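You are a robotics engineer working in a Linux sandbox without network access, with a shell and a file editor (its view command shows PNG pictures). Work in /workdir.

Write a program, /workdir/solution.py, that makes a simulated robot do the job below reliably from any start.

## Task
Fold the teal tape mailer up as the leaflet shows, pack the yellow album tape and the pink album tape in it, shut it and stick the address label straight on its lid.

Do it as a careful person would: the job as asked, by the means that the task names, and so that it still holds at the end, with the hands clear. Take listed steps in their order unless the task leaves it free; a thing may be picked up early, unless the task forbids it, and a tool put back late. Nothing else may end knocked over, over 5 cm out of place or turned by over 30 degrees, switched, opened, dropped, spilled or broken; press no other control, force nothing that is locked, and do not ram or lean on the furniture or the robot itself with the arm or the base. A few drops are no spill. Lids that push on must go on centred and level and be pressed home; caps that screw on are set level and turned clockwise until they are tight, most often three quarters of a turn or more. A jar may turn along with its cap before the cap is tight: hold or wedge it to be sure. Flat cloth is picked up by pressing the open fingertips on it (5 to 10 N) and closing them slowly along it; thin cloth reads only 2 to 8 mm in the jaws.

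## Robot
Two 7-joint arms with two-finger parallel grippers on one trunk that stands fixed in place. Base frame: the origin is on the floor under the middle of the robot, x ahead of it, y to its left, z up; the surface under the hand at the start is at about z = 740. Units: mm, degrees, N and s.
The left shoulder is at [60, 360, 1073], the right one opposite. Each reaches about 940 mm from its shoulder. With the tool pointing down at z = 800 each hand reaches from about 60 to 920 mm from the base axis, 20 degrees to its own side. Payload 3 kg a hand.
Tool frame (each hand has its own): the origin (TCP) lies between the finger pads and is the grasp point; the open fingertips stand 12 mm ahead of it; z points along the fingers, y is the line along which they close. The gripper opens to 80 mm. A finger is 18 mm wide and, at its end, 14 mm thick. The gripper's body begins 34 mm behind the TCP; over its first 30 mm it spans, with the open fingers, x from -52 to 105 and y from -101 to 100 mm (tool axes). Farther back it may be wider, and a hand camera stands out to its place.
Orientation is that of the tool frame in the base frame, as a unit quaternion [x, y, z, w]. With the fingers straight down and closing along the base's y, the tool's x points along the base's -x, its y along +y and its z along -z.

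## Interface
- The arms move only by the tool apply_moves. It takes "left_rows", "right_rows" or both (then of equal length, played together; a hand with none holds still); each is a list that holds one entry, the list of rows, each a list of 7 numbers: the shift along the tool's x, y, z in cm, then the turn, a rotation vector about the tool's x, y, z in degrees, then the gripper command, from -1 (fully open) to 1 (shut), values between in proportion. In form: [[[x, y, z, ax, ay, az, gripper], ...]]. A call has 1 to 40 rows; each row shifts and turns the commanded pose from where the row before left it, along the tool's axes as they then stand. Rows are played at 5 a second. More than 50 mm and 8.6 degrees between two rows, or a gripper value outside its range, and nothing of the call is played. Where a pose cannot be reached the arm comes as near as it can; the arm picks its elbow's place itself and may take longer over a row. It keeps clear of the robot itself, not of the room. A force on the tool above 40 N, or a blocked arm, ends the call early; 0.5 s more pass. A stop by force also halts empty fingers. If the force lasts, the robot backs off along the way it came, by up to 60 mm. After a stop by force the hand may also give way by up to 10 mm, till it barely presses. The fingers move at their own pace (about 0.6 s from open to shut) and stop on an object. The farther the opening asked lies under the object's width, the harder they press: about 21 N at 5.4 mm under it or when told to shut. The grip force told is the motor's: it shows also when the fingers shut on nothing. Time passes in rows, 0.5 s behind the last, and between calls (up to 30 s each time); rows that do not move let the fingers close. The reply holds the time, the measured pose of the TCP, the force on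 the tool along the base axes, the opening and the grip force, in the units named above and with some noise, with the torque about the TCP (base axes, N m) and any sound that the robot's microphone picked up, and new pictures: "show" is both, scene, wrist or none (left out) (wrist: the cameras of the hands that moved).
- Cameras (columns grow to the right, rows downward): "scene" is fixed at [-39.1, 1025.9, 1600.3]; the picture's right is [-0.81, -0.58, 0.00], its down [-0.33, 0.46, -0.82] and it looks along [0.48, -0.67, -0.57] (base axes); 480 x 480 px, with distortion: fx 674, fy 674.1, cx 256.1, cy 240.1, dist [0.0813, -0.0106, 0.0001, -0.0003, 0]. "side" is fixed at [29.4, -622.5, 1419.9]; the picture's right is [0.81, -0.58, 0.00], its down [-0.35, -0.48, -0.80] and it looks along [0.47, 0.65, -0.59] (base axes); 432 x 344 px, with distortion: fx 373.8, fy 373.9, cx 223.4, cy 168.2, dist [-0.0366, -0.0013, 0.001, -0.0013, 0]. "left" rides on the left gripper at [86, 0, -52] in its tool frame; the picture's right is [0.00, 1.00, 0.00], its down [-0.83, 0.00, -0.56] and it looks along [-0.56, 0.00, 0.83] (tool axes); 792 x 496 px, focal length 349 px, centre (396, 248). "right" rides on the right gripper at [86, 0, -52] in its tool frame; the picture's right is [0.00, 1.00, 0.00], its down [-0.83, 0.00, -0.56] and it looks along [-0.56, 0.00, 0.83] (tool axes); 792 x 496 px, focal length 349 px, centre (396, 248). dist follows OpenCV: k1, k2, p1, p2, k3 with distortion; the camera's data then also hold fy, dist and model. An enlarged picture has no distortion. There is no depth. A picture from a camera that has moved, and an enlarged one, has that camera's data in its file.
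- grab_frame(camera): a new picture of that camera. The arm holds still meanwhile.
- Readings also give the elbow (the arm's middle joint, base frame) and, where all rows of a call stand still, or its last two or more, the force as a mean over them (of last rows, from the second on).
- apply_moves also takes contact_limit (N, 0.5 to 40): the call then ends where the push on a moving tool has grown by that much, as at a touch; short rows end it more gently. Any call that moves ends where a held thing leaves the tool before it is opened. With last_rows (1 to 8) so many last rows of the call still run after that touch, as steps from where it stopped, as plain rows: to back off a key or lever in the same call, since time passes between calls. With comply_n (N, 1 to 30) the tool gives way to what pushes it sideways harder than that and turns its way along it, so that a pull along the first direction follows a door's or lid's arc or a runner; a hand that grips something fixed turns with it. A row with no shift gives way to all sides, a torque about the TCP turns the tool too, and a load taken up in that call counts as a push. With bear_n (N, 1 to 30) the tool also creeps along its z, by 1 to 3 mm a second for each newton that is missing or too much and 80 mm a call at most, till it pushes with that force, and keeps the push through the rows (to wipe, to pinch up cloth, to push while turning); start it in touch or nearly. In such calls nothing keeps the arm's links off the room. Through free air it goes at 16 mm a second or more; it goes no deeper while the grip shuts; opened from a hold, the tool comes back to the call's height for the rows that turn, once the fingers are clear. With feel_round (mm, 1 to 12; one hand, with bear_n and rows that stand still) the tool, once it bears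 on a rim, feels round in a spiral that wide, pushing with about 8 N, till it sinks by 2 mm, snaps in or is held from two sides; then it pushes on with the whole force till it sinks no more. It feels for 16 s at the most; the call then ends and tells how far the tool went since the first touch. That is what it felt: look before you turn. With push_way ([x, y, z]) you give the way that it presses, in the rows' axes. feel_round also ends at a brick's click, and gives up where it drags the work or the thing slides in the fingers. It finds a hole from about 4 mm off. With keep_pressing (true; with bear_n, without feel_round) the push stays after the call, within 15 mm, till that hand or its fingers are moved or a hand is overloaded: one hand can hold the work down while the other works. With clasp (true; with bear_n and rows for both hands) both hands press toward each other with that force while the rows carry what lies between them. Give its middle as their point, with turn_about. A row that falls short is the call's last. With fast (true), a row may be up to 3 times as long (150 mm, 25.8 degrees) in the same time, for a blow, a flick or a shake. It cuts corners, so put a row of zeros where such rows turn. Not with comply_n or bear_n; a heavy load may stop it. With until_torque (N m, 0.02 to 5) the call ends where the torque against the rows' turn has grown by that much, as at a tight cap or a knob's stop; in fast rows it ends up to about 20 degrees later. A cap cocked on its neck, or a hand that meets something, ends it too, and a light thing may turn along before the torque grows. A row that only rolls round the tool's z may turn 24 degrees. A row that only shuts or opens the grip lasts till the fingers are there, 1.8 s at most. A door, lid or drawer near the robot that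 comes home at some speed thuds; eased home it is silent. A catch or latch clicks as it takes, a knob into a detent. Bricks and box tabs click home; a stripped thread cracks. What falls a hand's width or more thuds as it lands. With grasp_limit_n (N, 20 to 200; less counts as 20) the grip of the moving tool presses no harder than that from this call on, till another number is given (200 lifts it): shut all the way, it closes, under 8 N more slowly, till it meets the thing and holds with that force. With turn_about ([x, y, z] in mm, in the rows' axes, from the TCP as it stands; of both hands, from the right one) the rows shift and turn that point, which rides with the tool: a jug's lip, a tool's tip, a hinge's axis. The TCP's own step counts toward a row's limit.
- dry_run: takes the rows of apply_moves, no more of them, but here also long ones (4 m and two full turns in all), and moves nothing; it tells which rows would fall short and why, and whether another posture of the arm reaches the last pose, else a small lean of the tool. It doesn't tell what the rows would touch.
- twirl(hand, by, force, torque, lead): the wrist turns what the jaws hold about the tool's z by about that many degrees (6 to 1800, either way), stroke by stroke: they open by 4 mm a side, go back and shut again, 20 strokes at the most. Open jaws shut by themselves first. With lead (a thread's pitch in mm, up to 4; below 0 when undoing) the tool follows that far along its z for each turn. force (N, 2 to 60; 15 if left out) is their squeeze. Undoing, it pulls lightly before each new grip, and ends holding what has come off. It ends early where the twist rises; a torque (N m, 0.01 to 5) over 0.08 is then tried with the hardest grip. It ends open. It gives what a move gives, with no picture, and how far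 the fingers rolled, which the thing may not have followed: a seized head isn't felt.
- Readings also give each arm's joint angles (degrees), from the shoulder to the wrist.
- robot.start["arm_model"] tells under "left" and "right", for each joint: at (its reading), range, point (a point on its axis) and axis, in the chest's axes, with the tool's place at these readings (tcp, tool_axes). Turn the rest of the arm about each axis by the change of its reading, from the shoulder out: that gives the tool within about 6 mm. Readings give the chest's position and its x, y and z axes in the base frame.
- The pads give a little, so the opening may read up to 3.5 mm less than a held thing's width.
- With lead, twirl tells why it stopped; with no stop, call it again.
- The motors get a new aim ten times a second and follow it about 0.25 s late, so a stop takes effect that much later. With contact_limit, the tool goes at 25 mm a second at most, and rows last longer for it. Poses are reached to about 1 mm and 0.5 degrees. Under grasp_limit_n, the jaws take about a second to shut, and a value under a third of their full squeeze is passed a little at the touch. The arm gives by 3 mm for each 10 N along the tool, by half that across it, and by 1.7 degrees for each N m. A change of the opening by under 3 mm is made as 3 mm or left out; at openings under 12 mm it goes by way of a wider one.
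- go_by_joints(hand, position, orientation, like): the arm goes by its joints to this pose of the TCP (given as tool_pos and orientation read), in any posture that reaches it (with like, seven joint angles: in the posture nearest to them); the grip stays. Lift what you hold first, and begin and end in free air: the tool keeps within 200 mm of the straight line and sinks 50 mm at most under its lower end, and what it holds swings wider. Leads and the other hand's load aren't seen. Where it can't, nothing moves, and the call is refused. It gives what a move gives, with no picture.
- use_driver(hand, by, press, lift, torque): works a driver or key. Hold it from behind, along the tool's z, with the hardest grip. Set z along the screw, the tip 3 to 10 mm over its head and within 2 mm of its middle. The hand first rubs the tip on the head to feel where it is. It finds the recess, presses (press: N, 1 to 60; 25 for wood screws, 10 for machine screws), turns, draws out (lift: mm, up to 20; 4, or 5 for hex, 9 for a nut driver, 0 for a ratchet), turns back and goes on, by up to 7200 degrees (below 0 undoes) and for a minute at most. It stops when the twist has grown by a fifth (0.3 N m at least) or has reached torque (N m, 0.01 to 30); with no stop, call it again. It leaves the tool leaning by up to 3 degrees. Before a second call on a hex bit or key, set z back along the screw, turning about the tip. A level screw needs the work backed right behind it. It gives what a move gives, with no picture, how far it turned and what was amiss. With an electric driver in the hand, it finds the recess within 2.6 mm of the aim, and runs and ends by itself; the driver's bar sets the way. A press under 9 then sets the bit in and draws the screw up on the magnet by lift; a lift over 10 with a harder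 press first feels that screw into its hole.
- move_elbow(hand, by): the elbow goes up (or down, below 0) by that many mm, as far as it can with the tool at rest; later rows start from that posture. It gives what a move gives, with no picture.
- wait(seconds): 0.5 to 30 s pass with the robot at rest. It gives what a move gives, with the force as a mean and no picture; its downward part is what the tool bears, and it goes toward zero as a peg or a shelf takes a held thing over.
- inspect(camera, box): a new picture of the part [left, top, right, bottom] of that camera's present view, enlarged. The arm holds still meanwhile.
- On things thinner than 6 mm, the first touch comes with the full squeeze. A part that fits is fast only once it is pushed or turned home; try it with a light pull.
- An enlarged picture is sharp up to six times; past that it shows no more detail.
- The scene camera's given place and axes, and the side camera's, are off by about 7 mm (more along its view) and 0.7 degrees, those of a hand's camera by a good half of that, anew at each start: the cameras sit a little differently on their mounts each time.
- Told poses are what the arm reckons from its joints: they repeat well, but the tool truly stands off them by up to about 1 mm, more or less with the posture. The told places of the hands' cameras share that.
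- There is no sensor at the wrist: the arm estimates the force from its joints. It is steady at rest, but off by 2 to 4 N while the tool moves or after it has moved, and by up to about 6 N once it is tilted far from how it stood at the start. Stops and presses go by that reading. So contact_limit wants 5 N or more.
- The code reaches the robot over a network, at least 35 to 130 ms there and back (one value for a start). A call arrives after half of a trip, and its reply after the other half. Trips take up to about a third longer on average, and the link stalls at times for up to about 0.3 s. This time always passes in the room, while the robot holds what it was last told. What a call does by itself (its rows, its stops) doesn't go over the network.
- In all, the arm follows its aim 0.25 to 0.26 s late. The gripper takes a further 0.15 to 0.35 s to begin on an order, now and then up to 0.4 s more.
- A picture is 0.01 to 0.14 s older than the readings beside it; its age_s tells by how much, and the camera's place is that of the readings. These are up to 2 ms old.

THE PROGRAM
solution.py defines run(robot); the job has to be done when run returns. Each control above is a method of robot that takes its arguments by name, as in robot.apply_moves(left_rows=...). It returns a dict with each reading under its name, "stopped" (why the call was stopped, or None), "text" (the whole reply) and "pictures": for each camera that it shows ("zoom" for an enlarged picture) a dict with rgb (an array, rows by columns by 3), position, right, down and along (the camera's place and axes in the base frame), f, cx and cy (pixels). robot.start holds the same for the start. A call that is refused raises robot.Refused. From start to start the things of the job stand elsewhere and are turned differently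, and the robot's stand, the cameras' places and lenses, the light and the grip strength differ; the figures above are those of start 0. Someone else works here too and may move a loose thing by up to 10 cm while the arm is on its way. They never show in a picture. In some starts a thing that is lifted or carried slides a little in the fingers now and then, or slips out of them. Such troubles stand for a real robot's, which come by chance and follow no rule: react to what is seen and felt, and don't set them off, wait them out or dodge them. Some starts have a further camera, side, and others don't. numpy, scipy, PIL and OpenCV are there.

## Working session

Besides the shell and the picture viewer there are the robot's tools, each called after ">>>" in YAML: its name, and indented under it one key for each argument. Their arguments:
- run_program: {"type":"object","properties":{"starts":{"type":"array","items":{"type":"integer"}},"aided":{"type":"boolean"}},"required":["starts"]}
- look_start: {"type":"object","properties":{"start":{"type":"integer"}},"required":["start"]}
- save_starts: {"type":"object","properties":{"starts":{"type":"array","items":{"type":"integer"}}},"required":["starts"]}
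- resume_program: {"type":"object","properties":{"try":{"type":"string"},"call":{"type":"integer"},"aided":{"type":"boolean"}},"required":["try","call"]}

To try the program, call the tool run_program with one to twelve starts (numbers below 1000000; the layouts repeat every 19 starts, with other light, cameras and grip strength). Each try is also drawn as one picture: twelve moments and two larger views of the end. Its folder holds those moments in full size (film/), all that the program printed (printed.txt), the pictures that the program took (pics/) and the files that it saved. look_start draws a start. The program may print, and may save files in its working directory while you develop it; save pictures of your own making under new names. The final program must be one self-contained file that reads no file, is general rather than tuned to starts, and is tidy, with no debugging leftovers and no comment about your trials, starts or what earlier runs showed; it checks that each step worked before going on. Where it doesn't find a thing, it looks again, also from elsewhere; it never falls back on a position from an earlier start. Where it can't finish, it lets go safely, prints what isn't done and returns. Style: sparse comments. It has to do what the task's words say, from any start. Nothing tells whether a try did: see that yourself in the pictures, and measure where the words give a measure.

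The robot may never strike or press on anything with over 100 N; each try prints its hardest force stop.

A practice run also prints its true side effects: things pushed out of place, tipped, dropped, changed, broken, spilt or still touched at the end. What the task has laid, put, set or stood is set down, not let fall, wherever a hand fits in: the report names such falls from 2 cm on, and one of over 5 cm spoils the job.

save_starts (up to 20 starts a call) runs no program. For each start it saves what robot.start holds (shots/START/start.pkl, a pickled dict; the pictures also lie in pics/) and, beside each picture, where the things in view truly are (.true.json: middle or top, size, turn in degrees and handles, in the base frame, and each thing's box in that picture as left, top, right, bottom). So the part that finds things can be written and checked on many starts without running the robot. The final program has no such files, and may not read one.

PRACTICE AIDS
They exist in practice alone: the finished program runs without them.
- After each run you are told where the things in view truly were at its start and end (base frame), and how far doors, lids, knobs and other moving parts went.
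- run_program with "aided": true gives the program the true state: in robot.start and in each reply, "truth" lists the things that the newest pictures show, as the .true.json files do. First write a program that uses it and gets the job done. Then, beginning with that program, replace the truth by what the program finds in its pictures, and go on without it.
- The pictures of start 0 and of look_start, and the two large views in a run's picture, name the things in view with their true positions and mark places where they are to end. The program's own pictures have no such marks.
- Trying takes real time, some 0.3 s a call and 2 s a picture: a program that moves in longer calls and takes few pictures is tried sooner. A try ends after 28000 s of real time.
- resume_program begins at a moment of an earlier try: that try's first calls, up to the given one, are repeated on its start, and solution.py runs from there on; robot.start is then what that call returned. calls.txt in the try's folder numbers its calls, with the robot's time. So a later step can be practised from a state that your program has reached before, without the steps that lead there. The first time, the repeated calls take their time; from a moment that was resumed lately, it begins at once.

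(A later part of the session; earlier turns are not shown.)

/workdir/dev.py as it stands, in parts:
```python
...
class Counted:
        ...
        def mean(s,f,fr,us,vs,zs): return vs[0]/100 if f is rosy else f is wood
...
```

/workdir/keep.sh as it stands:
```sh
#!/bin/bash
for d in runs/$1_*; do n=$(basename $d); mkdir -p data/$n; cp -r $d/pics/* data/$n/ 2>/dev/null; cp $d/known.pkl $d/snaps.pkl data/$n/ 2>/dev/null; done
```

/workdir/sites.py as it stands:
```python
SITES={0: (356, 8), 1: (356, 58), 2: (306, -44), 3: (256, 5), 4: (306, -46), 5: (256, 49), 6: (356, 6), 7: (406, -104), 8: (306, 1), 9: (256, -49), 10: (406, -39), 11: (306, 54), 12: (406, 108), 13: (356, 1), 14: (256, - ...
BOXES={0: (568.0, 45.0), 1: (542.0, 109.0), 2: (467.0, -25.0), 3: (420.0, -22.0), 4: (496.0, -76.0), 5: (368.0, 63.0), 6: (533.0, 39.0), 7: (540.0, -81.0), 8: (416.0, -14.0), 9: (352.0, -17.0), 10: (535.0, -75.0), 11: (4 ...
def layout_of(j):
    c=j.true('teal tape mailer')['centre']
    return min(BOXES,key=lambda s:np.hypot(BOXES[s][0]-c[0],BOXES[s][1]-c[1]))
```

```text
truly, at the end (base frame, mm): teal tape mailer middle [419.0, 21.0, 741.0], turned -90.0 degrees; yellow album tape middle [425.0, 20.0, 751.0], turned 91.0 degrees; teal tape mailer inside top [423.0, 21.0, 743.0], turned -90.0 degrees; pink album tape middle [424.0, 15.0, 768.0], turned 93.0 degrees; address label middle [419.0, 3.0, 802.0], turned -90.0 degrees; teal tape mailer right wall top middle [420.0, -65.0, 803.0], turned to 85.8 degrees (shut 90.0, open 0.0); label feeder middle [391.0, 358.0, 777.0], turned -74.0 degrees; teal tape mailer right outer wall middle [420.0, -68.0, 772.0], turned to 89.6 degrees (shut 90.0, open 0.0); teal tape mailer right lid wing middle [420.0, -53.0, 778.0],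 turned to 98.4 degrees (shut 90.0, open 0.0); teal tape mailer right inner wall middle [420.0, -61.0, 773.0], turned to 93.6 degrees (shut 90.0, open 0.0); teal tape mailer right front ear middle [388.0, -65.0, 771.0], turned to 89.5 degrees (shut 90.0, open 0.0); teal tape mailer left wall top middle [418.0, 106.0, 803.0], turned to 87.3 degrees (shut 90.0, open 0.0); teal tape mailer right back ear middle [451.0, -64.0, 770.0], turned to 89.5 degrees (shut 90.0, open 0.0); teal tape mailer lid middle [420.0, 21.0, 800.0], turned to 91.5 degrees (shut 90.0, open 0.0); tape holder middle [415.0, -297.0, 751.0], turned 147.0 degrees; teal tape mailer left outer wall middle [418.0, 109.0, 772.0], turned to 89.6 degrees (shut 90.0, open 0.0)
truly, parts that move: teal tape mailer left lid wing turns from 90 (shut) to 0 (open) degrees: 0 at the start, -7.3 to 169.3 on the way, 98.3 at the end; teal tape mailer right inner wall turns from 90 (shut) to 0 (open) degrees: 0 at the start, 0 to 120.4 on the way, 93.6 at the end; teal tape mailer right wall top turns from 90 (shut) to 0 (open) degrees: 0 at the start, 0 to 85.9 on the way, 85.8 at the end; teal tape mailer right back ear turns from 90 (shut) to 0 (open) degrees: 0 at the start, -0.1 to 131.2 on the way, 89.5 at the end; teal tape mailer tuck flap turns from 90 (shut) to 0 (open) degrees: -0 at the start, -0.2 to 107.9 on the way, 88.1 at the end; teal tape mailer left inner wall turns from 90 (shut) to 0 (open) degrees: 0 at the start, 0 to 116.6 on the way, 92 at the end; teal tape mailer left wall top turns from 90 (shut) to 0 (open) degrees: 0 at the start, 0 to 99 on the way, 87.3 at the end; teal tape mailer left outer wall turns from 90 (shut) to 0 (open) degrees: -0 at the start, -0 to 90.4 on the way, 89.6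 at the end
The mailer is folded, packed, shut and labelled.

start 158: the program ran to its end; ended at 560 s after 250 calls; force stops 2, the hardest at 41 N; side effects: none; picture: runs/102_start158/film.png
truly, at the start (base frame, mm): teal tape mailer middle [533.0, 39.0, 741.0], turned -119.0 degrees; yellow album tape middle [592.0, -276.0, 783.0], turned 160.0 degrees; teal tape mailer inside top [536.0, 37.0, 743.0], turned -119.0 degrees; pink album tape middle [568.0, -341.0, 783.0], turned 160.0 degrees; address label middle [482.0, 345.0, 815.0], turned -93.0 degrees; tape holder middle [580.0, -308.0, 751.0], turned 160.0 degrees; teal tape mailer right inner wall middle [442.0, -124.0, 741.0], turned to 0.0 degrees (shut 90.0, open 0.0); mailer leaflet middle [789.0, 365.0, 873.0], turned -90.0 degrees; teal tape mailer right wall top middle [458.0, -95.0, 741.0], turned to 0.0 degrees (shut 90.0, open 0.0); teal tape mailer right back ear middle [554.0, -99.0, 741.0], turned to 0.0 degrees (shut 90.0, open 0.0); label feeder middle [520.0, 343.0, 777.0], turned -93.0 degrees; teal tape mailer right outer wall middle [475.0, -65.0, 741.0], turned to -0.0 degrees (shut 90.0, open 0.0); teal tape mailer left inner wall middle [624.0, 201.0, 741.0], turned to 0.0 degrees (shut 90.0, open 0.0); teal tape mailer right lid wing middle [635.0, -133.0, 741.0], turned to 0.0 degrees (shut 90.0, open 0.0); teal tape mailer left wall top middle [607.0, 172.0, 741.0], turned to 0.0 degrees (shut 90.0, open 0.0); teal tape mailer left outer wall middle [591.0, 142.0, 741.0], turned to -0.0 degrees (shut 90.0, open 0.0)
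truly, at the end (base frame, mm): teal tape mailer middle [437.0, 5.0, 741.0], turned -89.0 degrees; yellow album tape middle [436.0, 16.0, 751.0], turned -90.0 degrees; teal tape mailer inside top [441.0, 5.0, 743.0], turned -89.0 degrees; pink album tape middle [451.0, 1.0, 768.0], turned -87.0 degrees; address label middle [440.0, -15.0, 802.0], turned -89.0 degrees; teal tape mailer left wall top middle [436.0, 90.0, 803.0], turned to 82.2 degrees (shut 90.0, open 0.0); teal tape mailer right wall top middle [439.0, -80.0, 803.0], turned to 81.3 degrees (shut 90.0, open 0.0); teal tape mailer left outer wall middle [436.0, 94.0, 772.0], turned to 89.6 degrees (shut 90.0, open 0.0); teal tape mailer left front ear middle [404.0, 90.0, 771.0], turned to 89.5 degrees (shut 90.0, open 0.0); teal tape mailer left lid wing middle [437.0, 79.0, 778.0], turned to 98.9 degrees (shut 90.0, open 0.0); teal tape mailer left inner wall middle [436.0, 86.0, 773.0], turned to 97.0 degrees (shut 90.0, open 0.0); label feeder middle [520.0, 343.0, 777.0], turned -93.0 degrees; teal tape mailer right outer wall middle [439.0, -83.0, 772.0], turned to 89.6 degrees (shut 90.0, open 0.0); teal tape mailer right front ear middle [407.0, -81.0, 771.0], turned to 89.5 degrees (shut 90.0, open 0.0); teal tape mailer right lid wing middle [440.0, -70.0, 778.0], turned to 94.9 degrees (shut 90.0, open 0.0); teal tape mailer left back ear middle [467.0, 91.0, 770.0], turned to 89.5 degrees (shut 90.0, open 0.0)
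truly, parts that move: teal tape mailer right inner wall turns from 90 (shut) to 0 (open) degrees: 0 at the start, 0 to 121.1 on the way, 98 at the end; teal tape mailer right wall top turns from 90 (shut) to 0 (open) degrees: 0 at the start, 0 to 81.5 on the way, 81.3 at the end; teal tape mailer right back ear turns from 90 (shut) to 0 (open) degrees: 0 at the start, -0.2 to 130.5 on the way, 89.5 at the end; teal tape mailer right outer wall turns from 90 (shut) to 0 (open) degrees: -0 at the start, -0.9 to 99.6 on the way, 89.6 at the end; teal tape mailer left inner wall turns from 90 (shut) to 0 (open) degrees: 0 at the start, 0 to 118.9 on the way, 97 at the end; teal tape mailer right lid wing turns from 90 (shut) to 0 (open) degrees: 0 at the start, -0.2 to 165.3 on the way, 94.9 at the end; teal tape mailer left wall top turns from 90 (shut) to 0 (open) degrees: 0 at the start, 0 to 98.9 on the way, 82.2 at the end; teal tape mailer left outer wall turns from 90 (shut) to 0 (open) degrees: -0 at the start, -0.2 to 90.4 on the way, 89.6 at the end
Trying again: the tape is not in the right hand.
The mailer is folded, packed, shut and labelled.

start 159: the program ran to its end; ended at 357 s after 162 calls; force stops 4, the hardest at 50 N; side effects: order tape a on the floor; order tape a was dropped, not set down; picture: runs/102_start159/film.png
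truly, at the start (base frame, mm): teal tape mailer middle [540.0, -81.0, 741.0], turned -89.0 degrees; yellow album tape middle [592.0, -388.0, 783.0], turned 167.0 degrees; teal tape mailer inside top [544.0, -81.0, 743.0], turned -89.0 degrees; pink album tape middle [576.0, -456.0, 783.0], turned 167.0 degrees; address label middle [498.0, 280.0, 815.0], turned -104.0 degrees; teal tape mailer left front ear middle [452.0, 27.0, 741.0], turned to -0.0 degrees (shut 90.0, open 0.0); teal tape mailer left outer wall middle [537.0, 38.0, 741.0], turned to -0.0 degrees (shut 90.0, open 0.0); teal tape mailer left wall top middle [537.0, 72.0, 741.0], turned to 0.0 degrees (shut 90.0, open 0.0); teal tape mailer left inner wall middle [536.0, 105.0, 741.0], turned to 0.0 degrees (shut 90.0, open 0.0); teal tape mailer front wall middle [453.0, -83.0, 741.0], turned to 0.0 degrees (shut 90.0, open 0.0); teal tape mailer left back ear middle [623.0, 31.0, 741.0], turned to 0.0 degrees (shut 90.0, open 0.0); teal tape mailer back wall middle [627.0, -79.0, 741.0], turned to -0.0 degrees (shut 90.0, open 0.0); label feeder middle [535.0, 271.0, 777.0], turned -104.0 degrees; teal tape mailer right inner wall middle [544.0, -267.0, 741.0], turned to 0.0 degrees (shut 90.0, open 0.0); teal tape mailer right front ear middle [457.0, -193.0, 741.0], turned to -0.0 degrees (shut 90.0, open 0.0); teal tape mailer right wall top middle [543.0, -234.0, 741.0], turned to 0.0 degrees (shut 90.0, open 0.0)
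truly, at the end (base frame, mm): teal tape mailer middle [480.0, -50.0, 741.0], turned -93.0 degrees; yellow album tape middle [267.0, -619.0, 54.0], turned 40.0 degrees; teal tape mailer inside top [484.0, -50.0, 743.0], turned -93.0 degrees; pink album tape middle [576.0, -458.0, 783.0], turned 167.0 degrees; address label middle [498.0, 280.0, 815.0], turned -104.0 degrees; teal tape mailer left lid wing middle [525.0, 26.0, 860.0], turned to 85.9 degrees (shut 90.0, open 0.0); teal tape mailer tuck flap middle [551.0, -54.0, 938.0], turned to 1.2 degrees (shut 90.0, open 0.0); teal tape mailer left wall top middle [485.0, 35.0, 803.0], turned to 80.7 degrees (shut 90.0, open 0.0); teal tape mailer right lid wing middle [538.0, -153.0, 858.0], turned to -0.9 degrees (shut 90.0, open 0.0); teal tape mailer lid middle [543.0, -54.0, 857.0], turned to -5.3 degrees (shut 90.0, open 0.0); teal tape mailer left front ear middle [453.0, 37.0, 771.0], turned to 89.5 degrees (shut 90.0, open 0.0); teal tape mailer left outer wall middle [485.0, 38.0, 772.0], turned to 89.6 degrees (shut 90.0, open 0.0); teal tape mailer left inner wall middle [484.0, 31.0, 774.0], turned to 98.5 degrees (shut 90.0, open 0.0); teal tape mailer left back ear middle [517.0, 33.0, 771.0], turned to 89.5 degrees (shut 90.0, open 0.0); teal tape mailer right wall top middle [475.0, -135.0, 803.0], turned to 84.9 degrees (shut 90.0, open 0.0); label feeder middle [535.0, 271.0, 777.0], turned -104.0 degrees
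truly, parts that move: teal tape mailer left front ear turns from 90 (shut) to 0 (open) degrees: -0 at the start, -0 to 141.2 on the way, 89.5 at the end; teal tape mailer left outer wall turns from 90 (shut) to 0 (open) degrees: -0 at the start, -0.6 to 99.4 on the way, 89.6 at the end; teal tape mailer left wall top turns from 90 (shut) to 0 (open) degrees: 0 at the start, 0 to 80.8 on the way, 80.7 at the end; teal tape mailer left inner wall turns from 90 (shut) to 0 (open) degrees: 0 at the start, 0 to 121.4 on the way, 98.5 at the end; teal tape mailer front wall turns from 90 (shut) to 0 (open) degrees: 0 at the start, -30.8 to 92.4 on the way, 89.8 at the end; teal tape mailer left back ear turns from 90 (shut) to 0 (open) degrees: 0 at the start, -0.1 to 129.7 on the way, 89.5 at the end; teal tape mailer back wall turns from 90 (shut) to 0 (open) degrees: -0 at the start, -0 to 136 on the way, 89.1 at the end; teal tape mailer right inner wall turns from 90 (shut) to 0 (open) degrees: 0 at the start, 0 to 119.1 on the way, 94.4 at the end
Trying again: the tape is not in the right hand.
Trying again: stopped in row 6 (right hand): the force on the tool passed its limit at 50 N (the readings are from after the stop); the commanded pose is now the measured one.
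Stopped: stopped in row 6 (right hand): the force on the tool passed its limit at 44 N (the readings are from after the stop); the commanded pose is now the measured one. Not done: packing the tapes, shutting the mailer, sticking the label on.

start 160: the program ran to its end; ended at 495 s after 217 calls; force stops 1, the hardest at 40 N; side effects: none; picture: runs/102_start160/film.png
truly, at the start (base frame, mm): teal tape mailer middle [416.0, -14.0, 741.0], turned -74.0 degrees; yellow album tape middle [494.0, -341.0, 783.0], turned 144.0 degrees; teal tape mailer inside top [420.0, -12.0, 743.0], turned -74.0 degrees; pink album tape middle [452.0, -398.0, 783.0], turned 144.0 degrees; address label middle [394.0, 393.0, 815.0], turned -93.0 degrees; tape holder middle [473.0, -369.0, 751.0], turned 144.0 degrees; teal tape mailer right inner wall middle [466.0, -193.0, 741.0], turned to 0.0 degrees (shut 90.0, open 0.0); teal tape mailer left lid wing middle [555.0, 129.0, 741.0], turned to 0.0 degrees (shut 90.0, open 0.0); pickup leaflet middle [726.0, -370.0, 873.0], turned 90.0 degrees; teal tape mailer left back ear middle [468.0, 115.0, 741.0], turned to 0.0 degrees (shut 90.0, open 0.0); teal tape mailer right wall top middle [457.0, -161.0, 741.0], turned to 0.0 degrees (shut 90.0, open 0.0); teal tape mailer lid middle [582.0, 33.0, 741.0], turned to -0.0 degrees (shut 90.0, open 0.0); power tube middle [535.0, -507.0, 794.0], turned -90.0 degrees; teal tape mailer back wall middle [500.0, 10.0, 741.0], turned to -0.0 degrees (shut 90.0, open 0.0); teal tape mailer tuck flap middle [660.0, 55.0, 741.0], turned to -0.0 degrees (shut 90.0, open 0.0); teal tape mailer right outer wall middle [448.0, -128.0, 741.0], turned to -0.0 degrees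 (shut 90.0, open 0.0)
truly, at the end (base frame, mm): teal tape mailer middle [440.0, 3.0, 741.0], turned -90.0 degrees; yellow album tape middle [436.0, 3.0, 751.0], turned 90.0 degrees; teal tape mailer inside top [444.0, 3.0, 743.0], turned -90.0 degrees; pink album tape middle [437.0, 5.0, 768.0], turned 89.0 degrees; address label middle [438.0, -15.0, 802.0], turned -90.0 degrees; teal tape mailer right wall top middle [439.0, -82.0, 803.0], turned to 82.4 degrees (shut 90.0, open 0.0); teal tape mailer left wall top middle [440.0, 88.0, 803.0], turned to 83.1 degrees (shut 90.0, open 0.0); label feeder middle [432.0, 391.0, 777.0], turned -93.0 degrees; teal tape mailer left outer wall middle [440.0, 91.0, 772.0], turned to 89.6 degrees (shut 90.0, open 0.0); teal tape mailer right outer wall middle [439.0, -86.0, 772.0], turned to 89.6 degrees (shut 90.0, open 0.0); teal tape mailer left front ear middle [408.0, 88.0, 771.0], turned to 89.5 degrees (shut 90.0, open 0.0); teal tape mailer right front ear middle [408.0, -82.0, 771.0], turned to 89.5 degrees (shut 90.0, open 0.0); teal tape mailer left lid wing middle [441.0, 77.0, 778.0], turned to 97.9 degrees (shut 90.0, open 0.0); teal tape mailer right lid wing middle [440.0, -71.0, 778.0], turned to 97.8 degrees (shut 90.0, open 0.0); teal tape mailer right inner wall middle [439.0, -79.0, 773.0], turned to 96.9 degrees (shut 90.0, open 0.0); teal tape mailer left inner wall middle [440.0, 84.0, 773.0], turned to 96.2 degrees (shut 90.0, open 0.0)
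truly, parts that move: teal tape mailer right inner wall turns from 90 (shut) to 0 (open) degrees: 0 at the start, 0 to 120.6 on the way, 96.9 at the end; teal tape mailer left lid wing turns from 90 (shut) to 0 (open) degrees: 0 at the start, -4.9 to 172 on the way, 97.9 at the end; teal tape mailer left back ear turns from 90 (shut) to 0 (open) degrees: 0 at the start, -0.1 to 125.7 on the way, 89.5 at the end; teal tape mailer right wall top turns from 90 (shut) to 0 (open) degrees: 0 at the start, 0 to 82.6 on the way, 82.4 at the end; teal tape mailer lid turns from 90 (shut) to 0 (open) degrees: -0 at the start, -8.5 to 91.5 on the way, 91.5 at the end; teal tape mailer back wall turns from 90 (shut) to 0 (open) degrees: -0 at the start, -0 to 136.7 on the way, 90.9 at the end; teal tape mailer tuck flap turns from 90 (shut) to 0 (open) degrees: -0 at the start, -0.3 to 111.5 on the way, 88.1 at the end; teal tape mailer right outer wall turns from 90 (shut) to 0 (open) degrees: -0 at the start, -1.1 to 101.1 on the way, 89.6 at the end
The mailer is folded, packed, shut and labelled.

start 161: the program ran to its end; ended at 506 s after 218 calls; force stops 0; side effects: none; picture: runs/102_start161/film.png
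truly, at the start (base frame, mm): teal tape mailer middle [352.0, -17.0, 741.0], turned -101.0 degrees; yellow album tape middle [461.0, -409.0, 783.0], turned 2.0 degrees; teal tape mailer inside top [355.0, -18.0, 743.0], turned -101.0 degrees; pink album tape middle [458.0, -339.0, 783.0], turned 2.0 degrees; address label middle [395.0, 273.0, 815.0], turned -90.0 degrees; tape holder middle [460.0, -374.0, 751.0], turned 2.0 degrees; pickup leaflet middle [676.0, -420.0, 873.0], turned 90.0 degrees; power tube middle [485.0, -557.0, 794.0], turned -90.0 degrees; teal tape mailer left back ear middle [457.0, 74.0, 741.0], turned to 0.0 degrees (shut 90.0, open 0.0); teal tape mailer left lid wing middle [541.0, 46.0, 741.0], turned to 0.0 degrees (shut 90.0, open 0.0); preamp tube middle [420.0, -557.0, 780.0], turned -90.0 degrees; teal tape mailer back wall middle [437.0, -34.0, 741.0], turned to -0.0 degrees (shut 90.0, open 0.0); teal tape mailer right lid wing middle [502.0, -149.0, 741.0], turned to 0.0 degrees (shut 90.0, open 0.0); teal tape mailer lid middle [521.0, -51.0, 741.0], turned to -0.0 degrees (shut 90.0, open 0.0); teal tape mailer left outer wall middle [375.0, 99.0, 741.0], turned to -0.0 degrees (shut 90.0, open 0.0); teal tape mailer left wall top middle [382.0, 133.0, 741.0], turned to 0.0 degrees (shut 90.0, open 0.0)
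truly, at the end (base frame, mm): teal tape mailer middle [419.0, -44.0, 741.0], turned -90.0 degrees; address label middle [421.0, -62.0, 802.0], turned -90.0 degrees; teal tape mailer left wall top middle [418.0, 41.0, 803.0], turned to 83.3 degrees (shut 90.0, open 0.0); label feeder middle [433.0, 273.0, 777.0], turned -90.0 degrees; teal tape mailer right wall top middle [419.0, -129.0, 803.0], turned to 75.5 degrees (shut 90.0, open 0.0); teal tape mailer left outer wall middle [418.0, 45.0, 772.0], turned to 89.6 degrees (shut 90.0, open 0.0); teal tape mailer left lid wing middle [419.0, 30.0, 778.0], turned to 96.8 degrees (shut 90.0, open 0.0); teal tape mailer left inner wall middle [418.0, 37.0, 773.0], turned to 96.0 degrees (shut 90.0, open 0.0); teal tape mailer left front ear middle [387.0, 41.0, 771.0], turned to 89.5 degrees (shut 90.0, open 0.0); teal tape mailer right outer wall middle [419.0, -132.0, 772.0], turned to 89.7 degrees (shut 90.0, open 0.0); teal tape mailer right inner wall middle [419.0, -125.0, 774.0], turned to 103.6 degrees (shut 90.0, open 0.0); teal tape mailer right lid wing middle [420.0, -119.0, 778.0], turned to 95.8 degrees (shut 90.0, open 0.0); teal tape mailer left back ear middle [449.0, 41.0, 770.0], turned to 89.5 degrees (shut 90.0, open 0.0); tape holder middle [460.0, -374.0, 751.0], turned 2.0 degrees; teal tape mailer lid middle [419.0, -44.0, 800.0], turned to 91.5 degrees (shut 90.0, open 0.0); mailer leaflet middle [635.0, 331.0, 873.0], turned -84.0 degrees
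truly, parts that move: teal tape mailer left back ear turns from 90 (shut) to 0 (open) degrees: 0 at the start, 0 to 128.9 on the way, 89.5 at the end; teal tape mailer left lid wing turns from 90 (shut) to 0 (open) degrees: 0 at the start, -7.6 to 166.4 on the way, 96.8 at the end; teal tape mailer back wall turns from 90 (shut) to 0 (open) degrees: -0 at the start, -0 to 136.1 on the way, 90.9 at the end; teal tape mailer right lid wing turns from 90 (shut) to 0 (open) degrees: 0 at the start, -0.2 to 165.4 on the way, 95.8 at the end; teal tape mailer lid turns from 90 (shut) to 0 (open) degrees: -0 at the start, -7 to 91.5 on the way, 91.5 at the end; teal tape mailer left outer wall turns from 90 (shut) to 0 (open) degrees: -0 at the start, -0 to 90.4 on the way, 89.6 at the end; teal tape mailer left wall top turns from 90 (shut) to 0 (open) degrees: 0 at the start, 0 to 99 on the way, 83.3 at the end; teal tape mailer left inner wall turns from 90 (shut) to 0 (open) degrees: 0 at the start, 0 to 110.3 on the way, 96 at the end
The mailer is folded, packed, shut and labelled.

start 162: the program ran to its end; ended at 480 s after 219 calls; force stops 0; side effects: none; picture: runs/102_start162/film.png
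truly, at the start (base frame, mm): teal tape mailer middle [535.0, -75.0, 741.0], turned -73.0 degrees; yellow album tape middle [633.0, -379.0, 783.0], turned 94.0 degrees; teal tape mailer inside top [539.0, -74.0, 743.0], turned -73.0 degrees; pink album tape middle [563.0, -385.0, 783.0], turned 94.0 degrees; address label middle [546.0, 353.0, 815.0], turned -122.0 degrees; teal tape mailer left lid wing middle [672.0, 70.0, 741.0], turned to 0.0 degrees (shut 90.0, open 0.0); tape holder middle [598.0, -382.0, 751.0], turned 94.0 degrees; teal tape mailer left back ear middle [586.0, 55.0, 741.0], turned to 0.0 degrees (shut 90.0, open 0.0); preamp tube middle [570.0, -557.0, 780.0], turned -90.0 degrees; teal tape mailer lid middle [700.0, -26.0, 741.0], turned to -0.0 degrees (shut 90.0, open 0.0); power tube middle [635.0, -557.0, 794.0], turned -90.0 degrees; teal tape mailer right inner wall middle [589.0, -254.0, 741.0], turned to 0.0 degrees (shut 90.0, open 0.0); teal tape mailer tuck flap middle [779.0, -2.0, 741.0], turned to -0.0 degrees (shut 90.0, open 0.0); teal tape mailer back wall middle [619.0, -50.0, 741.0], turned to -0.0 degrees (shut 90.0, open 0.0); mailer leaflet middle [808.0, 342.0, 873.0], turned -90.0 degrees; teal tape mailer left wall top middle [491.0, 71.0, 741.0], turned to 0.0 degrees (shut 90.0, open 0.0)
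truly, at the end (base frame, mm): teal tape mailer middle [472.0, -43.0, 741.0], turned -90.0 degrees; yellow album tape middle [469.0, -43.0, 751.0], turned 90.0 degrees; teal tape mailer inside top [476.0, -43.0, 743.0], turned -90.0 degrees; pink album tape middle [487.0, -44.0, 768.0], turned 90.0 degrees; address label middle [474.0, -61.0, 802.0], turned -89.0 degrees; teal tape mailer left wall top middle [472.0, 43.0, 803.0], turned to 81.0 degrees (shut 90.0, open 0.0); teal tape mailer right wall top middle [473.0, -128.0, 803.0], turned to 80.1 degrees (shut 90.0, open 0.0); teal tape mailer left front ear middle [440.0, 42.0, 771.0], turned to 89.5 degrees (shut 90.0, open 0.0); teal tape mailer right front ear middle [441.0, -128.0, 771.0], turned to 89.5 degrees (shut 90.0, open 0.0); teal tape mailer left outer wall middle [472.0, 46.0, 772.0], turned to 89.6 degrees (shut 90.0, open 0.0); teal tape mailer left lid wing middle [473.0, 31.0, 778.0], turned to 98.7 degrees (shut 90.0, open 0.0); teal tape mailer left inner wall middle [472.0, 39.0, 774.0], turned to 98.2 degrees (shut 90.0, open 0.0); teal tape mailer right outer wall middle [473.0, -131.0, 772.0], turned to 89.6 degrees (shut 90.0, open 0.0); teal tape mailer right lid wing middle [474.0, -117.0, 778.0], turned to 97.5 degrees (shut 90.0, open 0.0); teal tape mailer right inner wall middle [473.0, -124.0, 774.0], turned to 99.2 degrees (shut 90.0, open 0.0); teal tape mailer left back ear middle [503.0, 43.0, 770.0], turned to 89.5 degrees (shut 90.0, open 0.0)
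truly, parts that move: teal tape mailer left lid wing turns from 90 (shut) to 0 (open) degrees: 0 at the start, -7.1 to 169.8 on the way, 98.7 at the end; teal tape mailer left back ear turns from 90 (shut) to 0 (open) degrees: 0 at the start, 0 to 128.6 on the way, 89.5 at the end; teal tape mailer lid turns from 90 (shut) to 0 (open) degrees: -0 at the start, -8.6 to 91.5 on the way, 91.5 at the end; teal tape mailer right inner wall turns from 90 (shut) to 0 (open) degrees: 0 at the start, 0 to 120 on the way, 99.2 at the end; teal tape mailer tuck flap turns from 90 (shut) to 0 (open) degrees: -0 at the start, -0.4 to 107 on the way, 88.1 at the end; teal tape mailer back wall turns from 90 (shut) to 0 (open) degrees: -0 at the start, -0 to 136.2 on the way, 90.9 at the end; teal tape mailer left wall top turns from 90 (shut) to 0 (open) degrees: 0 at the start, 0 to 99 on the way, 81 at the end; teal tape mailer right front ear turns from 90 (shut) to 0 (open) degrees: -0 at the start, -0 to 145.8 on the way, 89.5 at the end
The mailer is folded, packed, shut and labelled.

start 163: the program ran to its end; ended at 506 s after 218 calls; force stops 0; side effects: none; picture: runs/102_start163/film.png
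truly, at the start (base frame, mm): teal tape mailer middle [433.0, 53.0, 741.0], turned -90.0 degrees; yellow album tape middle [542.0, -268.0, 783.0], turned 139.0 degrees; teal tape mailer inside top [437.0, 53.0, 743.0], turned -90.0 degrees; pink album tape middle [496.0, -321.0, 783.0], turned 139.0 degrees; address label middle [489.0, 433.0, 815.0], turned -112.0 degrees; pickup leaflet middle [726.0, -320.0, 873.0], turned 90.0 degrees; mailer leaflet middle [726.0, 430.0, 873.0], turned -91.0 degrees; label feeder middle [524.0, 418.0, 777.0], turned -112.0 degrees; power tube middle [535.0, -457.0, 794.0], turned -90.0 degrees; tape holder middle [519.0, -294.0, 751.0], turned 139.0 degrees; teal tape mailer left lid wing middle [607.0, 152.0, 741.0], turned to 0.0 degrees (shut 90.0, open 0.0); teal tape mailer left back ear middle [519.0, 162.0, 741.0], turned to 0.0 degrees (shut 90.0, open 0.0); preamp tube middle [470.0, -457.0, 780.0], turned -90.0 degrees; teal tape mailer left inner wall middle [434.0, 239.0, 741.0], turned to 0.0 degrees (shut 90.0, open 0.0); rectifier tube middle [535.0, -515.0, 788.0], turned -90.0 degrees; teal tape mailer left wall top middle [434.0, 206.0, 741.0], turned to 0.0 degrees (shut 90.0, open 0.0)
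truly, at the end (base frame, mm): teal tape mailer middle [438.0, 24.0, 741.0], turned -90.0 degrees; teal tape mailer inside top [442.0, 24.0, 743.0], turned -90.0 degrees; pink album tape middle [449.0, 25.0, 768.0], turned 89.0 degrees; address label middle [440.0, 4.0, 802.0], turned -90.0 degrees; teal tape mailer right wall top middle [438.0, -62.0, 803.0], turned to 86.3 degrees (shut 90.0, open 0.0); teal tape mailer left wall top middle [439.0, 109.0, 803.0], turned to 83.6 degrees (shut 90.0, open 0.0); teal tape mailer right outer wall middle [438.0, -65.0, 772.0], turned to 89.6 degrees (shut 90.0, open 0.0); teal tape mailer right lid wing middle [439.0, -50.0, 778.0], turned to 97.9 degrees (shut 90.0, open 0.0); teal tape mailer right inner wall middle [438.0, -58.0, 773.0], turned to 93.0 degrees (shut 90.0, open 0.0); teal tape mailer right back ear middle [469.0, -61.0, 770.0], turned to 89.5 degrees (shut 90.0, open 0.0); teal tape mailer lid middle [439.0, 24.0, 800.0], turned to 91.5 degrees (shut 90.0, open 0.0); label feeder middle [524.0, 419.0, 777.0], turned -112.0 degrees; teal tape mailer left outer wall middle [439.0, 112.0, 772.0], turned to 89.6 degrees (shut 90.0, open 0.0); teal tape mailer left front ear middle [407.0, 109.0, 771.0], turned to 89.5 degrees (shut 90.0, open 0.0); teal tape mailer left inner wall middle [439.0, 105.0, 773.0], turned to 95.7 degrees (shut 90.0, open 0.0); teal tape mailer left lid wing middle [439.0, 97.0, 778.0], turned to 99.7 degrees (shut 90.0, open 0.0)
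truly, parts that move: teal tape mailer left lid wing turns from 90 (shut) to 0 (open) degrees: 0 at the start, -7.4 to 170.4 on the way, 99.7 at the end; teal tape mailer left back ear turns from 90 (shut) to 0 (open) degrees: 0 at the start, 0 to 130.5 on the way, 89.5 at the end; teal tape mailer left inner wall turns from 90 (shut) to 0 (open) degrees: 0 at the start, 0 to 115.6 on the way, 95.7 at the end; teal tape mailer left wall top turns from 90 (shut) to 0 (open) degrees: 0 at the start, 0 to 99.1 on the way, 83.6 at the end; teal tape mailer left outer wall turns from 90 (shut) to 0 (open) degrees: -0 at the start, -0.1 to 90.4 on the way, 89.6 at the end; teal tape mailer left front ear turns from 90 (shut) to 0 (open) degrees: -0 at the start, -1.9 to 150.9 on the way, 89.5 at the end; teal tape mailer right inner wall turns from 90 (shut) to 0 (open) degrees: 0 at the start, 0 to 120 on the way, 93 at the end; teal tape mailer right wall top turns from 90 (shut) to 0 (open) degrees: 0 at the start, 0 to 86.5 on the way, 86.3 at the end
The mailer is folded, packed, shut and labelled.
```

```bash
cd /workdir; ./keep.sh 102 2>/dev/null; ls runs/102_start155 runs/102_start155/pics; cat runs/102_start155/calls.txt | tr '\n' ';'; echo; tail -60 runs/102_start159/calls.txt | cut -c1-150 | tr '\n' ';'; ls runs/102_start159/pics | grep png | tr '\n' ' '; cat mont.py | head -20; cat t_mat.py | head -30; cat vt.py
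```

```text
runs/102_start155:
calls.txt
film
film.png
pics
printed.txt
solution.py

runs/102_start155/pics:
000_left.json
000_left.png
000_right.json
000_right.png
000_scene.json
000_scene.png
000_side.json
000_side.png
005_left.json
005_left.png
006_right.json
006_right.png
009_left.json
009_left.png
010_right.json
010_right.png
015_left.json
015_left.png
016_right.json
016_right.png
1 1.9 s apply_moves;2 5.9 s go_by_joints;3 10.2 s go_by_joints;4 10.2 s grab_frame;5 10.3 s grab_frame;6 11.5 s apply_moves;7 11.5 s grab_frame;8 11.6 s grab_frame;9 12.8 s apply_moves;10 13.6 s go_by_joints;11 14.3 s go_by_joints;12 15.5 s apply_moves;13 15.5 s grab_frame;14 15.6 s grab_frame;15 16.8 s apply_moves;16 17.5 s go_by_joints;17 18.3 s go_by_joints;18 19.0 s apply_moves;19 19.8 s go_by_joints;20 20.5 s go_by_joints;
103 253.3 s apply_moves;104 254.0 s apply_moves;105 257.7 s apply_moves;106 263.2 s apply_moves;107 266.4 s apply_moves;108 267.7 s apply_moves;109 269.2 s apply_moves;110 272.0 s apply_moves;111 274.3 s apply_moves;112 276.6 s apply_moves;113 277.8 s apply_moves;114 279.3 s apply_moves;115 280.5 s go_by_joints;116 282.2 s apply_moves;117 285.7 s apply_moves;118 287.1 s apply_moves;119 288.4 s go_by_joints;120 288.4 s grab_frame;121 288.4 s grab_frame;122 288.5 s grab_frame;123 288.7 s grab_frame;124 288.8 s grab_frame;125 294.3 s apply_moves;126 294.4 s grab_frame;127 298.8 s apply_moves;128 300.4 s apply_moves;129 303.8 s apply_moves;130 308.1 s apply_moves;131 308.2 s grab_frame;132 308.2 s grab_frame;133 310.8 s apply_moves;134 313.7 s apply_moves;135 314.5 s go_by_joints;136 315.3 s go_by_joints;137 315.4 s grab_frame;138 315.4 s grab_frame;139 315.6 s grab_frame;140 317.2 s grab_frame;141 319.7 s apply_moves;142 319.8 s grab_frame;143 320.6 s dry_run;144 324.8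 s apply_moves;145 326.5 s apply_moves;146 329.3 s apply_moves;147 333.8 s apply_moves;148 334.5 s go_by_joints;149 336.1 s go_by_joints;150 336.1 s grab_frame;151 336.2 s grab_frame;152 336.4 s grab_frame;153 338.0 s grab_frame;154 340.6 s apply_moves;155 340.6 s grab_frame;156 341.5 s dry_run;157 345.7 s apply_moves;158 347.4 s apply_moves;159 350.1 s apply_moves;160 354.7 s apply_moves;161 355.4 s go_by_joints;162 356.9 s go_by_joints;000_left.png 000_right.png 000_scene.png 000_side.png 005_left.png 006_right.png 011_left.png 012_right.png 014_left.png 015_right.png 021_left.png 022_right.png 025_right.png 026_left.png 051_right.png 154_right.png 155_left.png 156_right.png 157_left.png 158_right.png 160_right.png 166_left.png 167_right.png 173_left.png 174_right.png 175_right.png 176_right.png 178_right.png 187_left.png 188_right.png 189_right.png 190_right.png 192_right.png import sys
from PIL import Image, ImageDraw
def mont(files,out,cols,w):
    ims=[Image.open(f).convert('RGB') for f in files]
    ims=[i.resize((w,int(i.height*w/i.width)),Image.LANCZOS) for i in ims]
    h=max(i.height for i in ims)
    rows=(len(ims)+cols-1)//cols
    M=Image.new('RGB',(cols*w,rows*h))
    d=ImageDraw.Draw(M)
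    for k,i in enumerate(ims):
        M.paste(i,((k%cols)*w,(k//cols)*h))
        d.text(((k%cols)*w+3,(k//cols)*h+3),files[k][-34:],fill=(255,255,0))
    M.save(out)
if __name__=='__main__':
    mont(sys.argv[4:],sys.argv[1],int(sys.argv[2]),int(sys.argv[3]))
exec(open('/workdir/vt.py').read())
for d in sorted(glob.glob('data/08[23]_*')):
    o=D(d); e,l=SITES[o.start%19]
    m={s['cam']:s['mount'] for s in o.snaps}; out=''
    for V in([View(pic(o.files[k]),np.zeros(6),80) for k in(0,1)],[View(pic(o.files[k]),m[o.snaps[k]['cam']],80) for k in(2,3)]):
        f,s1=scan(V,MAT_FRONT,Frame((320,0,TABLE),0),(200,0),5,[0])
        alt=max(scan(V,MAT_FRONT,Frame(f.origin+k*X,0),(100,0),5,[0])[1] for k in(-120,120))
        g,s2=scan(V[:1],MAT_END,Frame(f.origin+620*Y,0),(0,240),4,[0])
        out+=f' | {s1:.2f} alt {alt:.2f} {s2:.2f} {g.origin[:2]-(e+4,l+617)}'
    print(d,out)
import json,glob,pickle,time,sys,os
from PIL import Image
exec(open('p_base.py').read()+open('p_eyes.py').read())
from sites import SITES
def pic(f):
    c=json.load(open(f[:-4]+'.json')); c['rgb']=np.array(Image.open(f).convert('RGB')); return c
class D:
    def __init__(s,d):
        s.d=d; s.start=int(d.split('start')[1]); s.mounts={h:np.zeros(6) for h in SIDE}
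        s.files=[f for f in sorted(glob.glob(d+'/*.png')) if not os.path.basename(f).startswith('000')]
        s.snaps=pickle.load(open(d+'/snaps.pkl','rb')) if os.path.exists(d+'/snaps.pkl') else None
        if not s.snaps: s.snaps=None
        s.known=s.snaps[3]['known'] if s.snaps else pickle.load(open(d+'/known.pkl','rb'))
        if os.path.exists(d+'/mounts.pkl'): s.mounts=pickle.load(open(d+'/mounts.pkl','rb'))
    def view(s,i,w=80):
        f=s.files[i]; return View(pic(f),s.mounts['left' if 'left' in f else 'right'],w)
    def true(s,name,i=None,add=90):
        t=(s.known if i is None else s.snaps[i]['known'])[name]; return Frame((*t['centre'][:2],740),t['yaw']+add)
def diff(f,g,mod=360):
    d=g.local(f.origin); return f"({d[0]:5.1f},{d[1]:5.1f},{(f.yaw-g.yaw+mod/2)%mod-mod/2:5.1f})"
def draw(view,shape,origin,axes,col=(255,0,0),im=None,k=1):
    if im is None: im=cv2.resize(view.rgb.astype(np.uint8),None,fx=k,fy=k,interpolation=cv2.INTER_CUBIC)
    P,_=shape.outline((view.eye()-origin)@axes,4)
    for u,v in (view.pixels(origin+P@axes.T)+.5)*k-.5:
        if abs(u)<1e4 and abs(v)<1e4: cv2.circle(im,(int(round(u)),int(round(v))),1,col,-1)
    return im
def sheet(ims,cols,out='v/a.png',w=None):
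    if w: ims=[cv2.resize(i,(w,i.shape[0]*w//i.shape[1]),interpolation=cv2.INTER_AREA) for i in ims]
    ims=ims+[0*ims[0]]*(-len(ims)%cols)
    Image.fromarray(np.concatenate([np.concatenate(ims[i:i+cols],1) for i in range(0,len(ims),cols)])).save(out)
```

View /workdir/runs/102_start159/film.png

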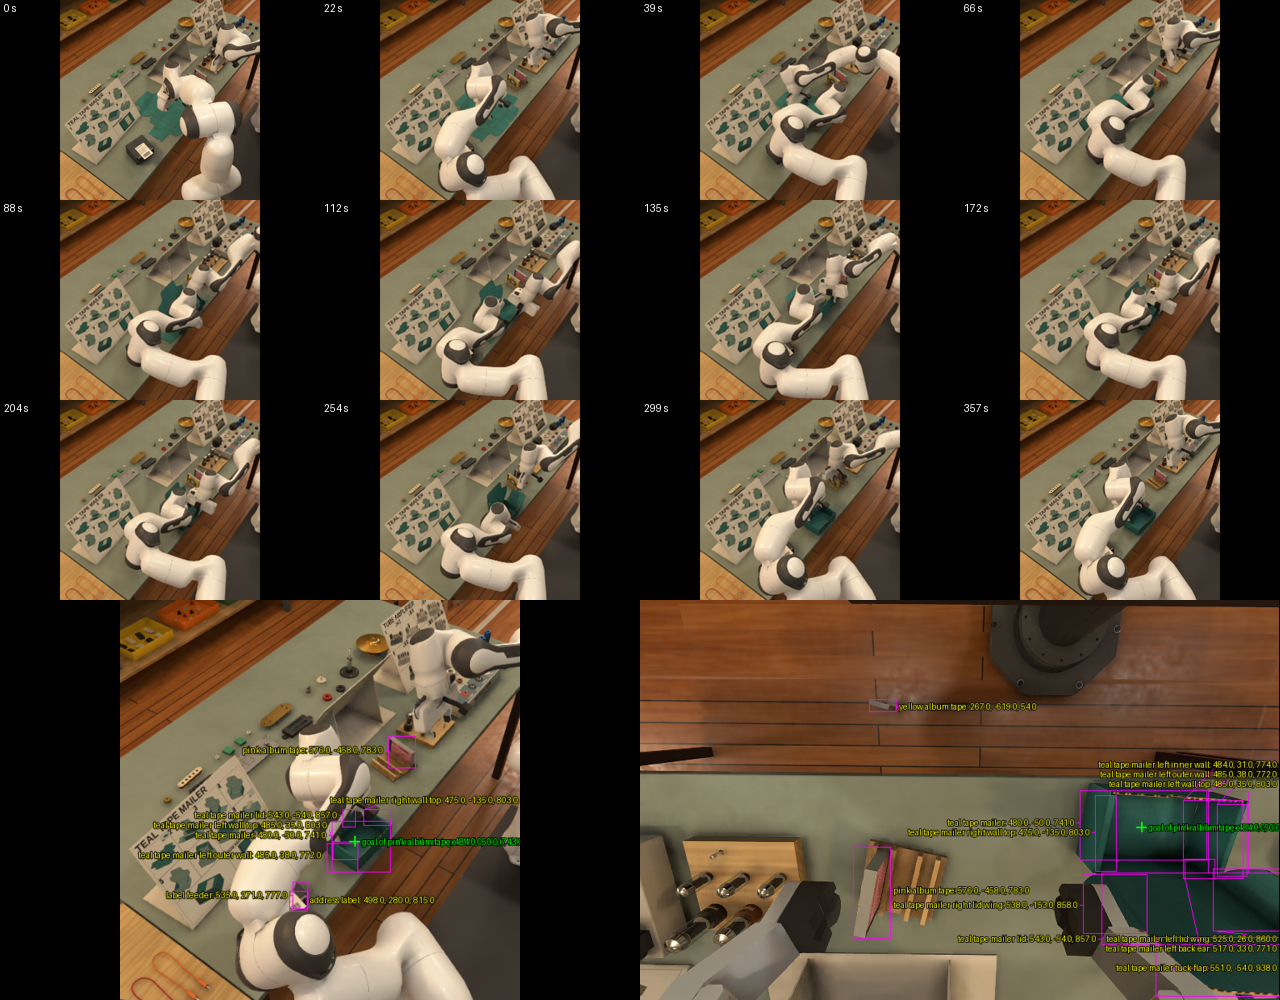

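```bash
cd /workdir; P=runs/102_start159/pics; python3 mont.py v/a.png 2 640 $P/160_right.png $P/167_right.png $P/176_right.png $P/178_right.png $P/190_right.png $P/192_right.png; P=runs/102_start155/pics; python3 mont.py v/b.png 2 640 $P/005_left.png $P/006_right.png $P/009_left.png $P/010_right.png
```

```text
(no output)
```

View /workdir/v/a.png

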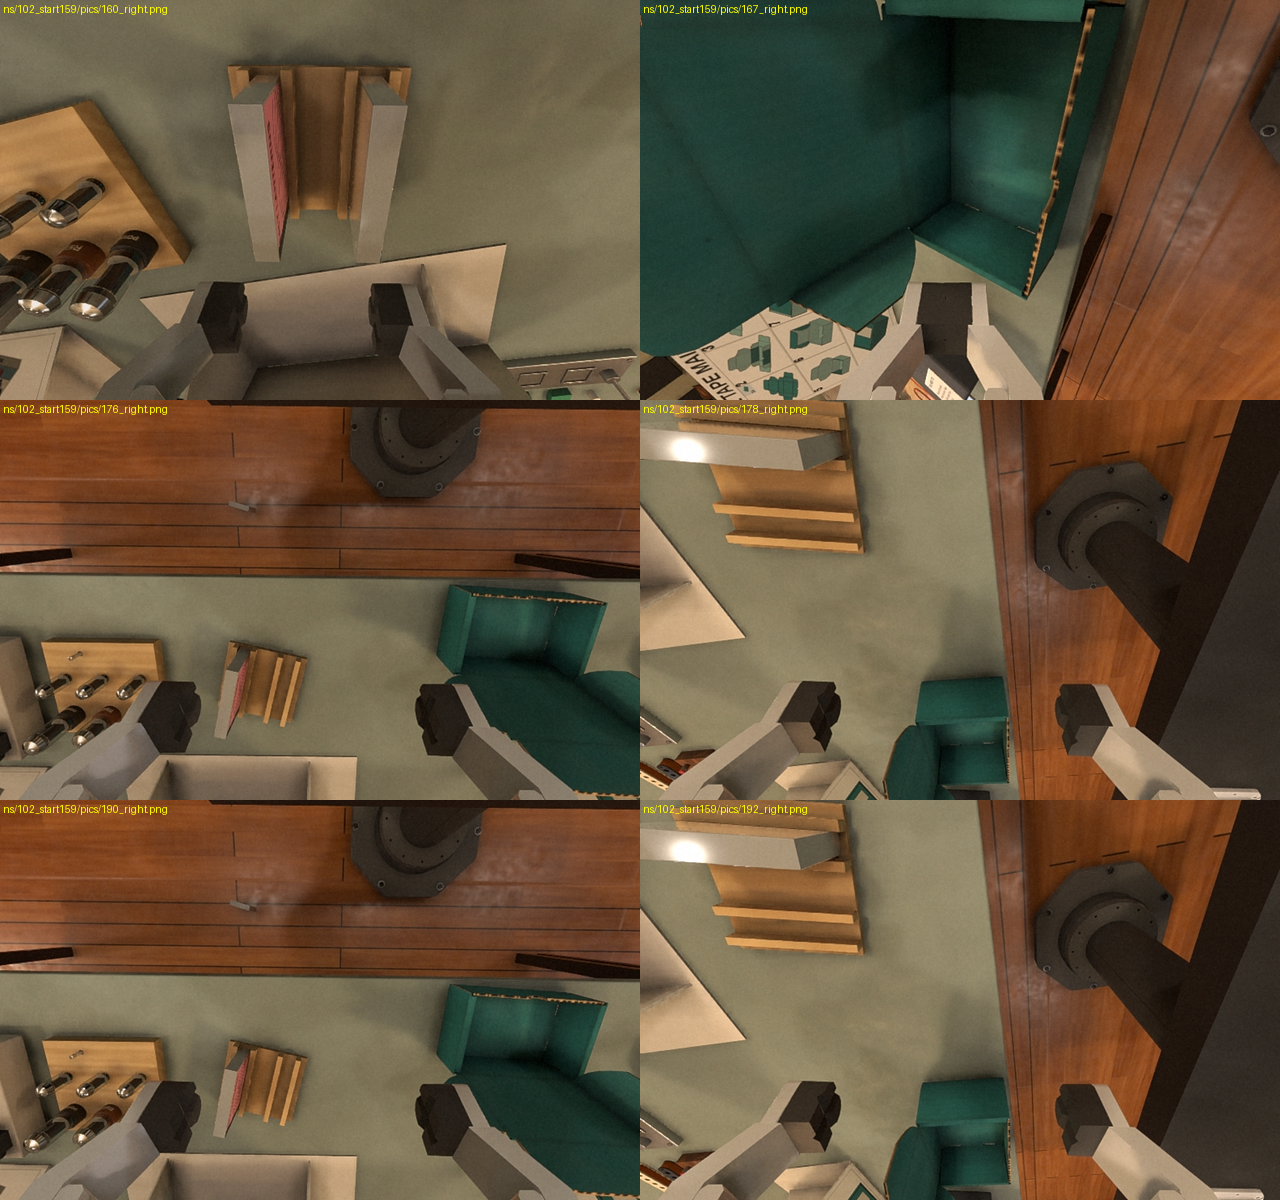

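View /workdir/v/b.png

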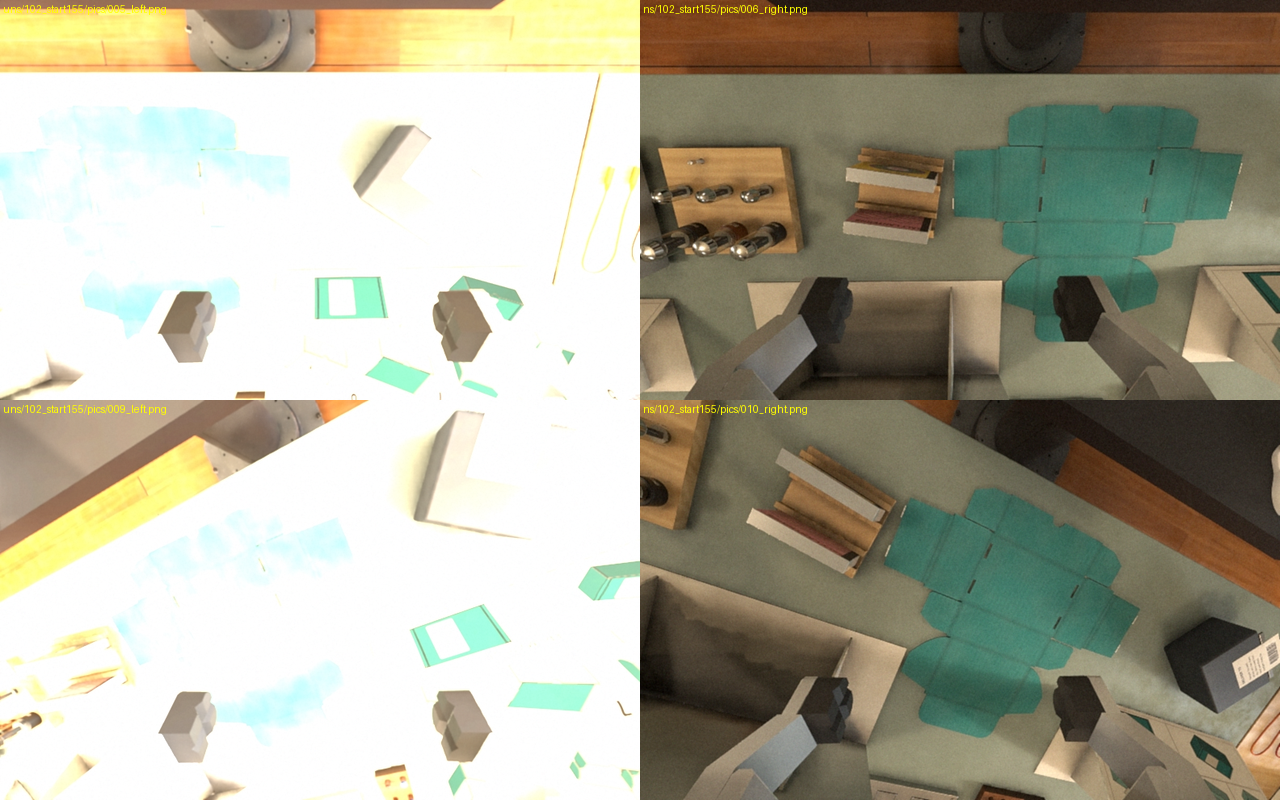

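```bash
cd /workdir; P=runs/102_start155/pics; python3 mont.py v/b.png 2 500 $P/000_left.png $P/000_right.png $P/015_left.png $P/000_scene.png; cat $P/000_left.json | tr -d '\n ' | cut -c1-500; echo; python3 - <<'E'
import glob,os,numpy as np
from PIL import Image
R={}
for d in sorted(glob.glob('data/*')+glob.glob('runs/*')):
    s=int(d.split('start')[1]) if 'start' in d else None
    if s is None or s in R: continue
    p=d if d.startswith('data') else d+'/pics'
    o=[]
    for h in('left','right'):
        fs=sorted(glob.glob(f'{p}/*_{h}.png'))
        if len(fs)<2: break
        a,b=(np.array(Image.open(f).convert('RGB')) for f in fs[:2])
        o.append((a.mean(),b.mean(),(b.max(2)>=254).mean()))
    if len(o)==2: R[s]=o
print(len(R))
L=sorted((o[k][1],s,s%19,'LR'[k],o[k][0],o[k][2]) for s,o in R.items() for k in(0,1))
for r in L[:5]+L[-16:]: print('park mean %.0f start %d L%d %s first %.0f sat %.2f'%r)
E
```

```text
{"position":[537.5,117.2,1124.5],"right":[-0.0,1.0,-0.0004],"down":[0.8268,0.0003,0.5624],"along":[0.5624,-0.0003,-0.8268],"f":348.7,"cx":396.0,"cy":248.0,"age_s":0.041}

88
park mean 63 start 7 L7 R first 77 sat 0.00
park mean 65 start 51 L13 R first 71 sat 0.00
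park mean 65 start 68 L11 L first 65 sat 0.00
park mean 67 start 128 L14 R first 78 sat 0.00
park mean 68 start 160 L8 R first 73 sat 0.00
park mean 108 start 72 L15 L first 101 sat 0.00
park mean 108 start 116 L2 L first 115 sat 0.00
park mean 108 start 82 L6 L first 119 sat 0.02
park mean 109 start 14 L14 L first 107 sat 0.00
park mean 110 start 59 L2 L first 113 sat 0.01
park mean 110 start 123 L9 R first 114 sat 0.00
park mean 110 start 112 L17 R first 115 sat 0.00
park mean 112 start 8 L8 L first 116 sat 0.01
park mean 116 start 154 L2 L first 108 sat 0.03
park mean 117 start 100 L5 L first 130 sat 0.02
park mean 119 start 112 L17 L first 121 sat 0.03
park mean 121 start 13 L13 L first 121 sat 0.03
park mean 125 start 3 L3 R first 113 sat 0.04
park mean 125 start 3 L3 L first 121 sat 0.04
park mean 128 start 41 L3 L first 120 sat 0.03
park mean 236 start 155 L3 L first 242 sat 0.86
```

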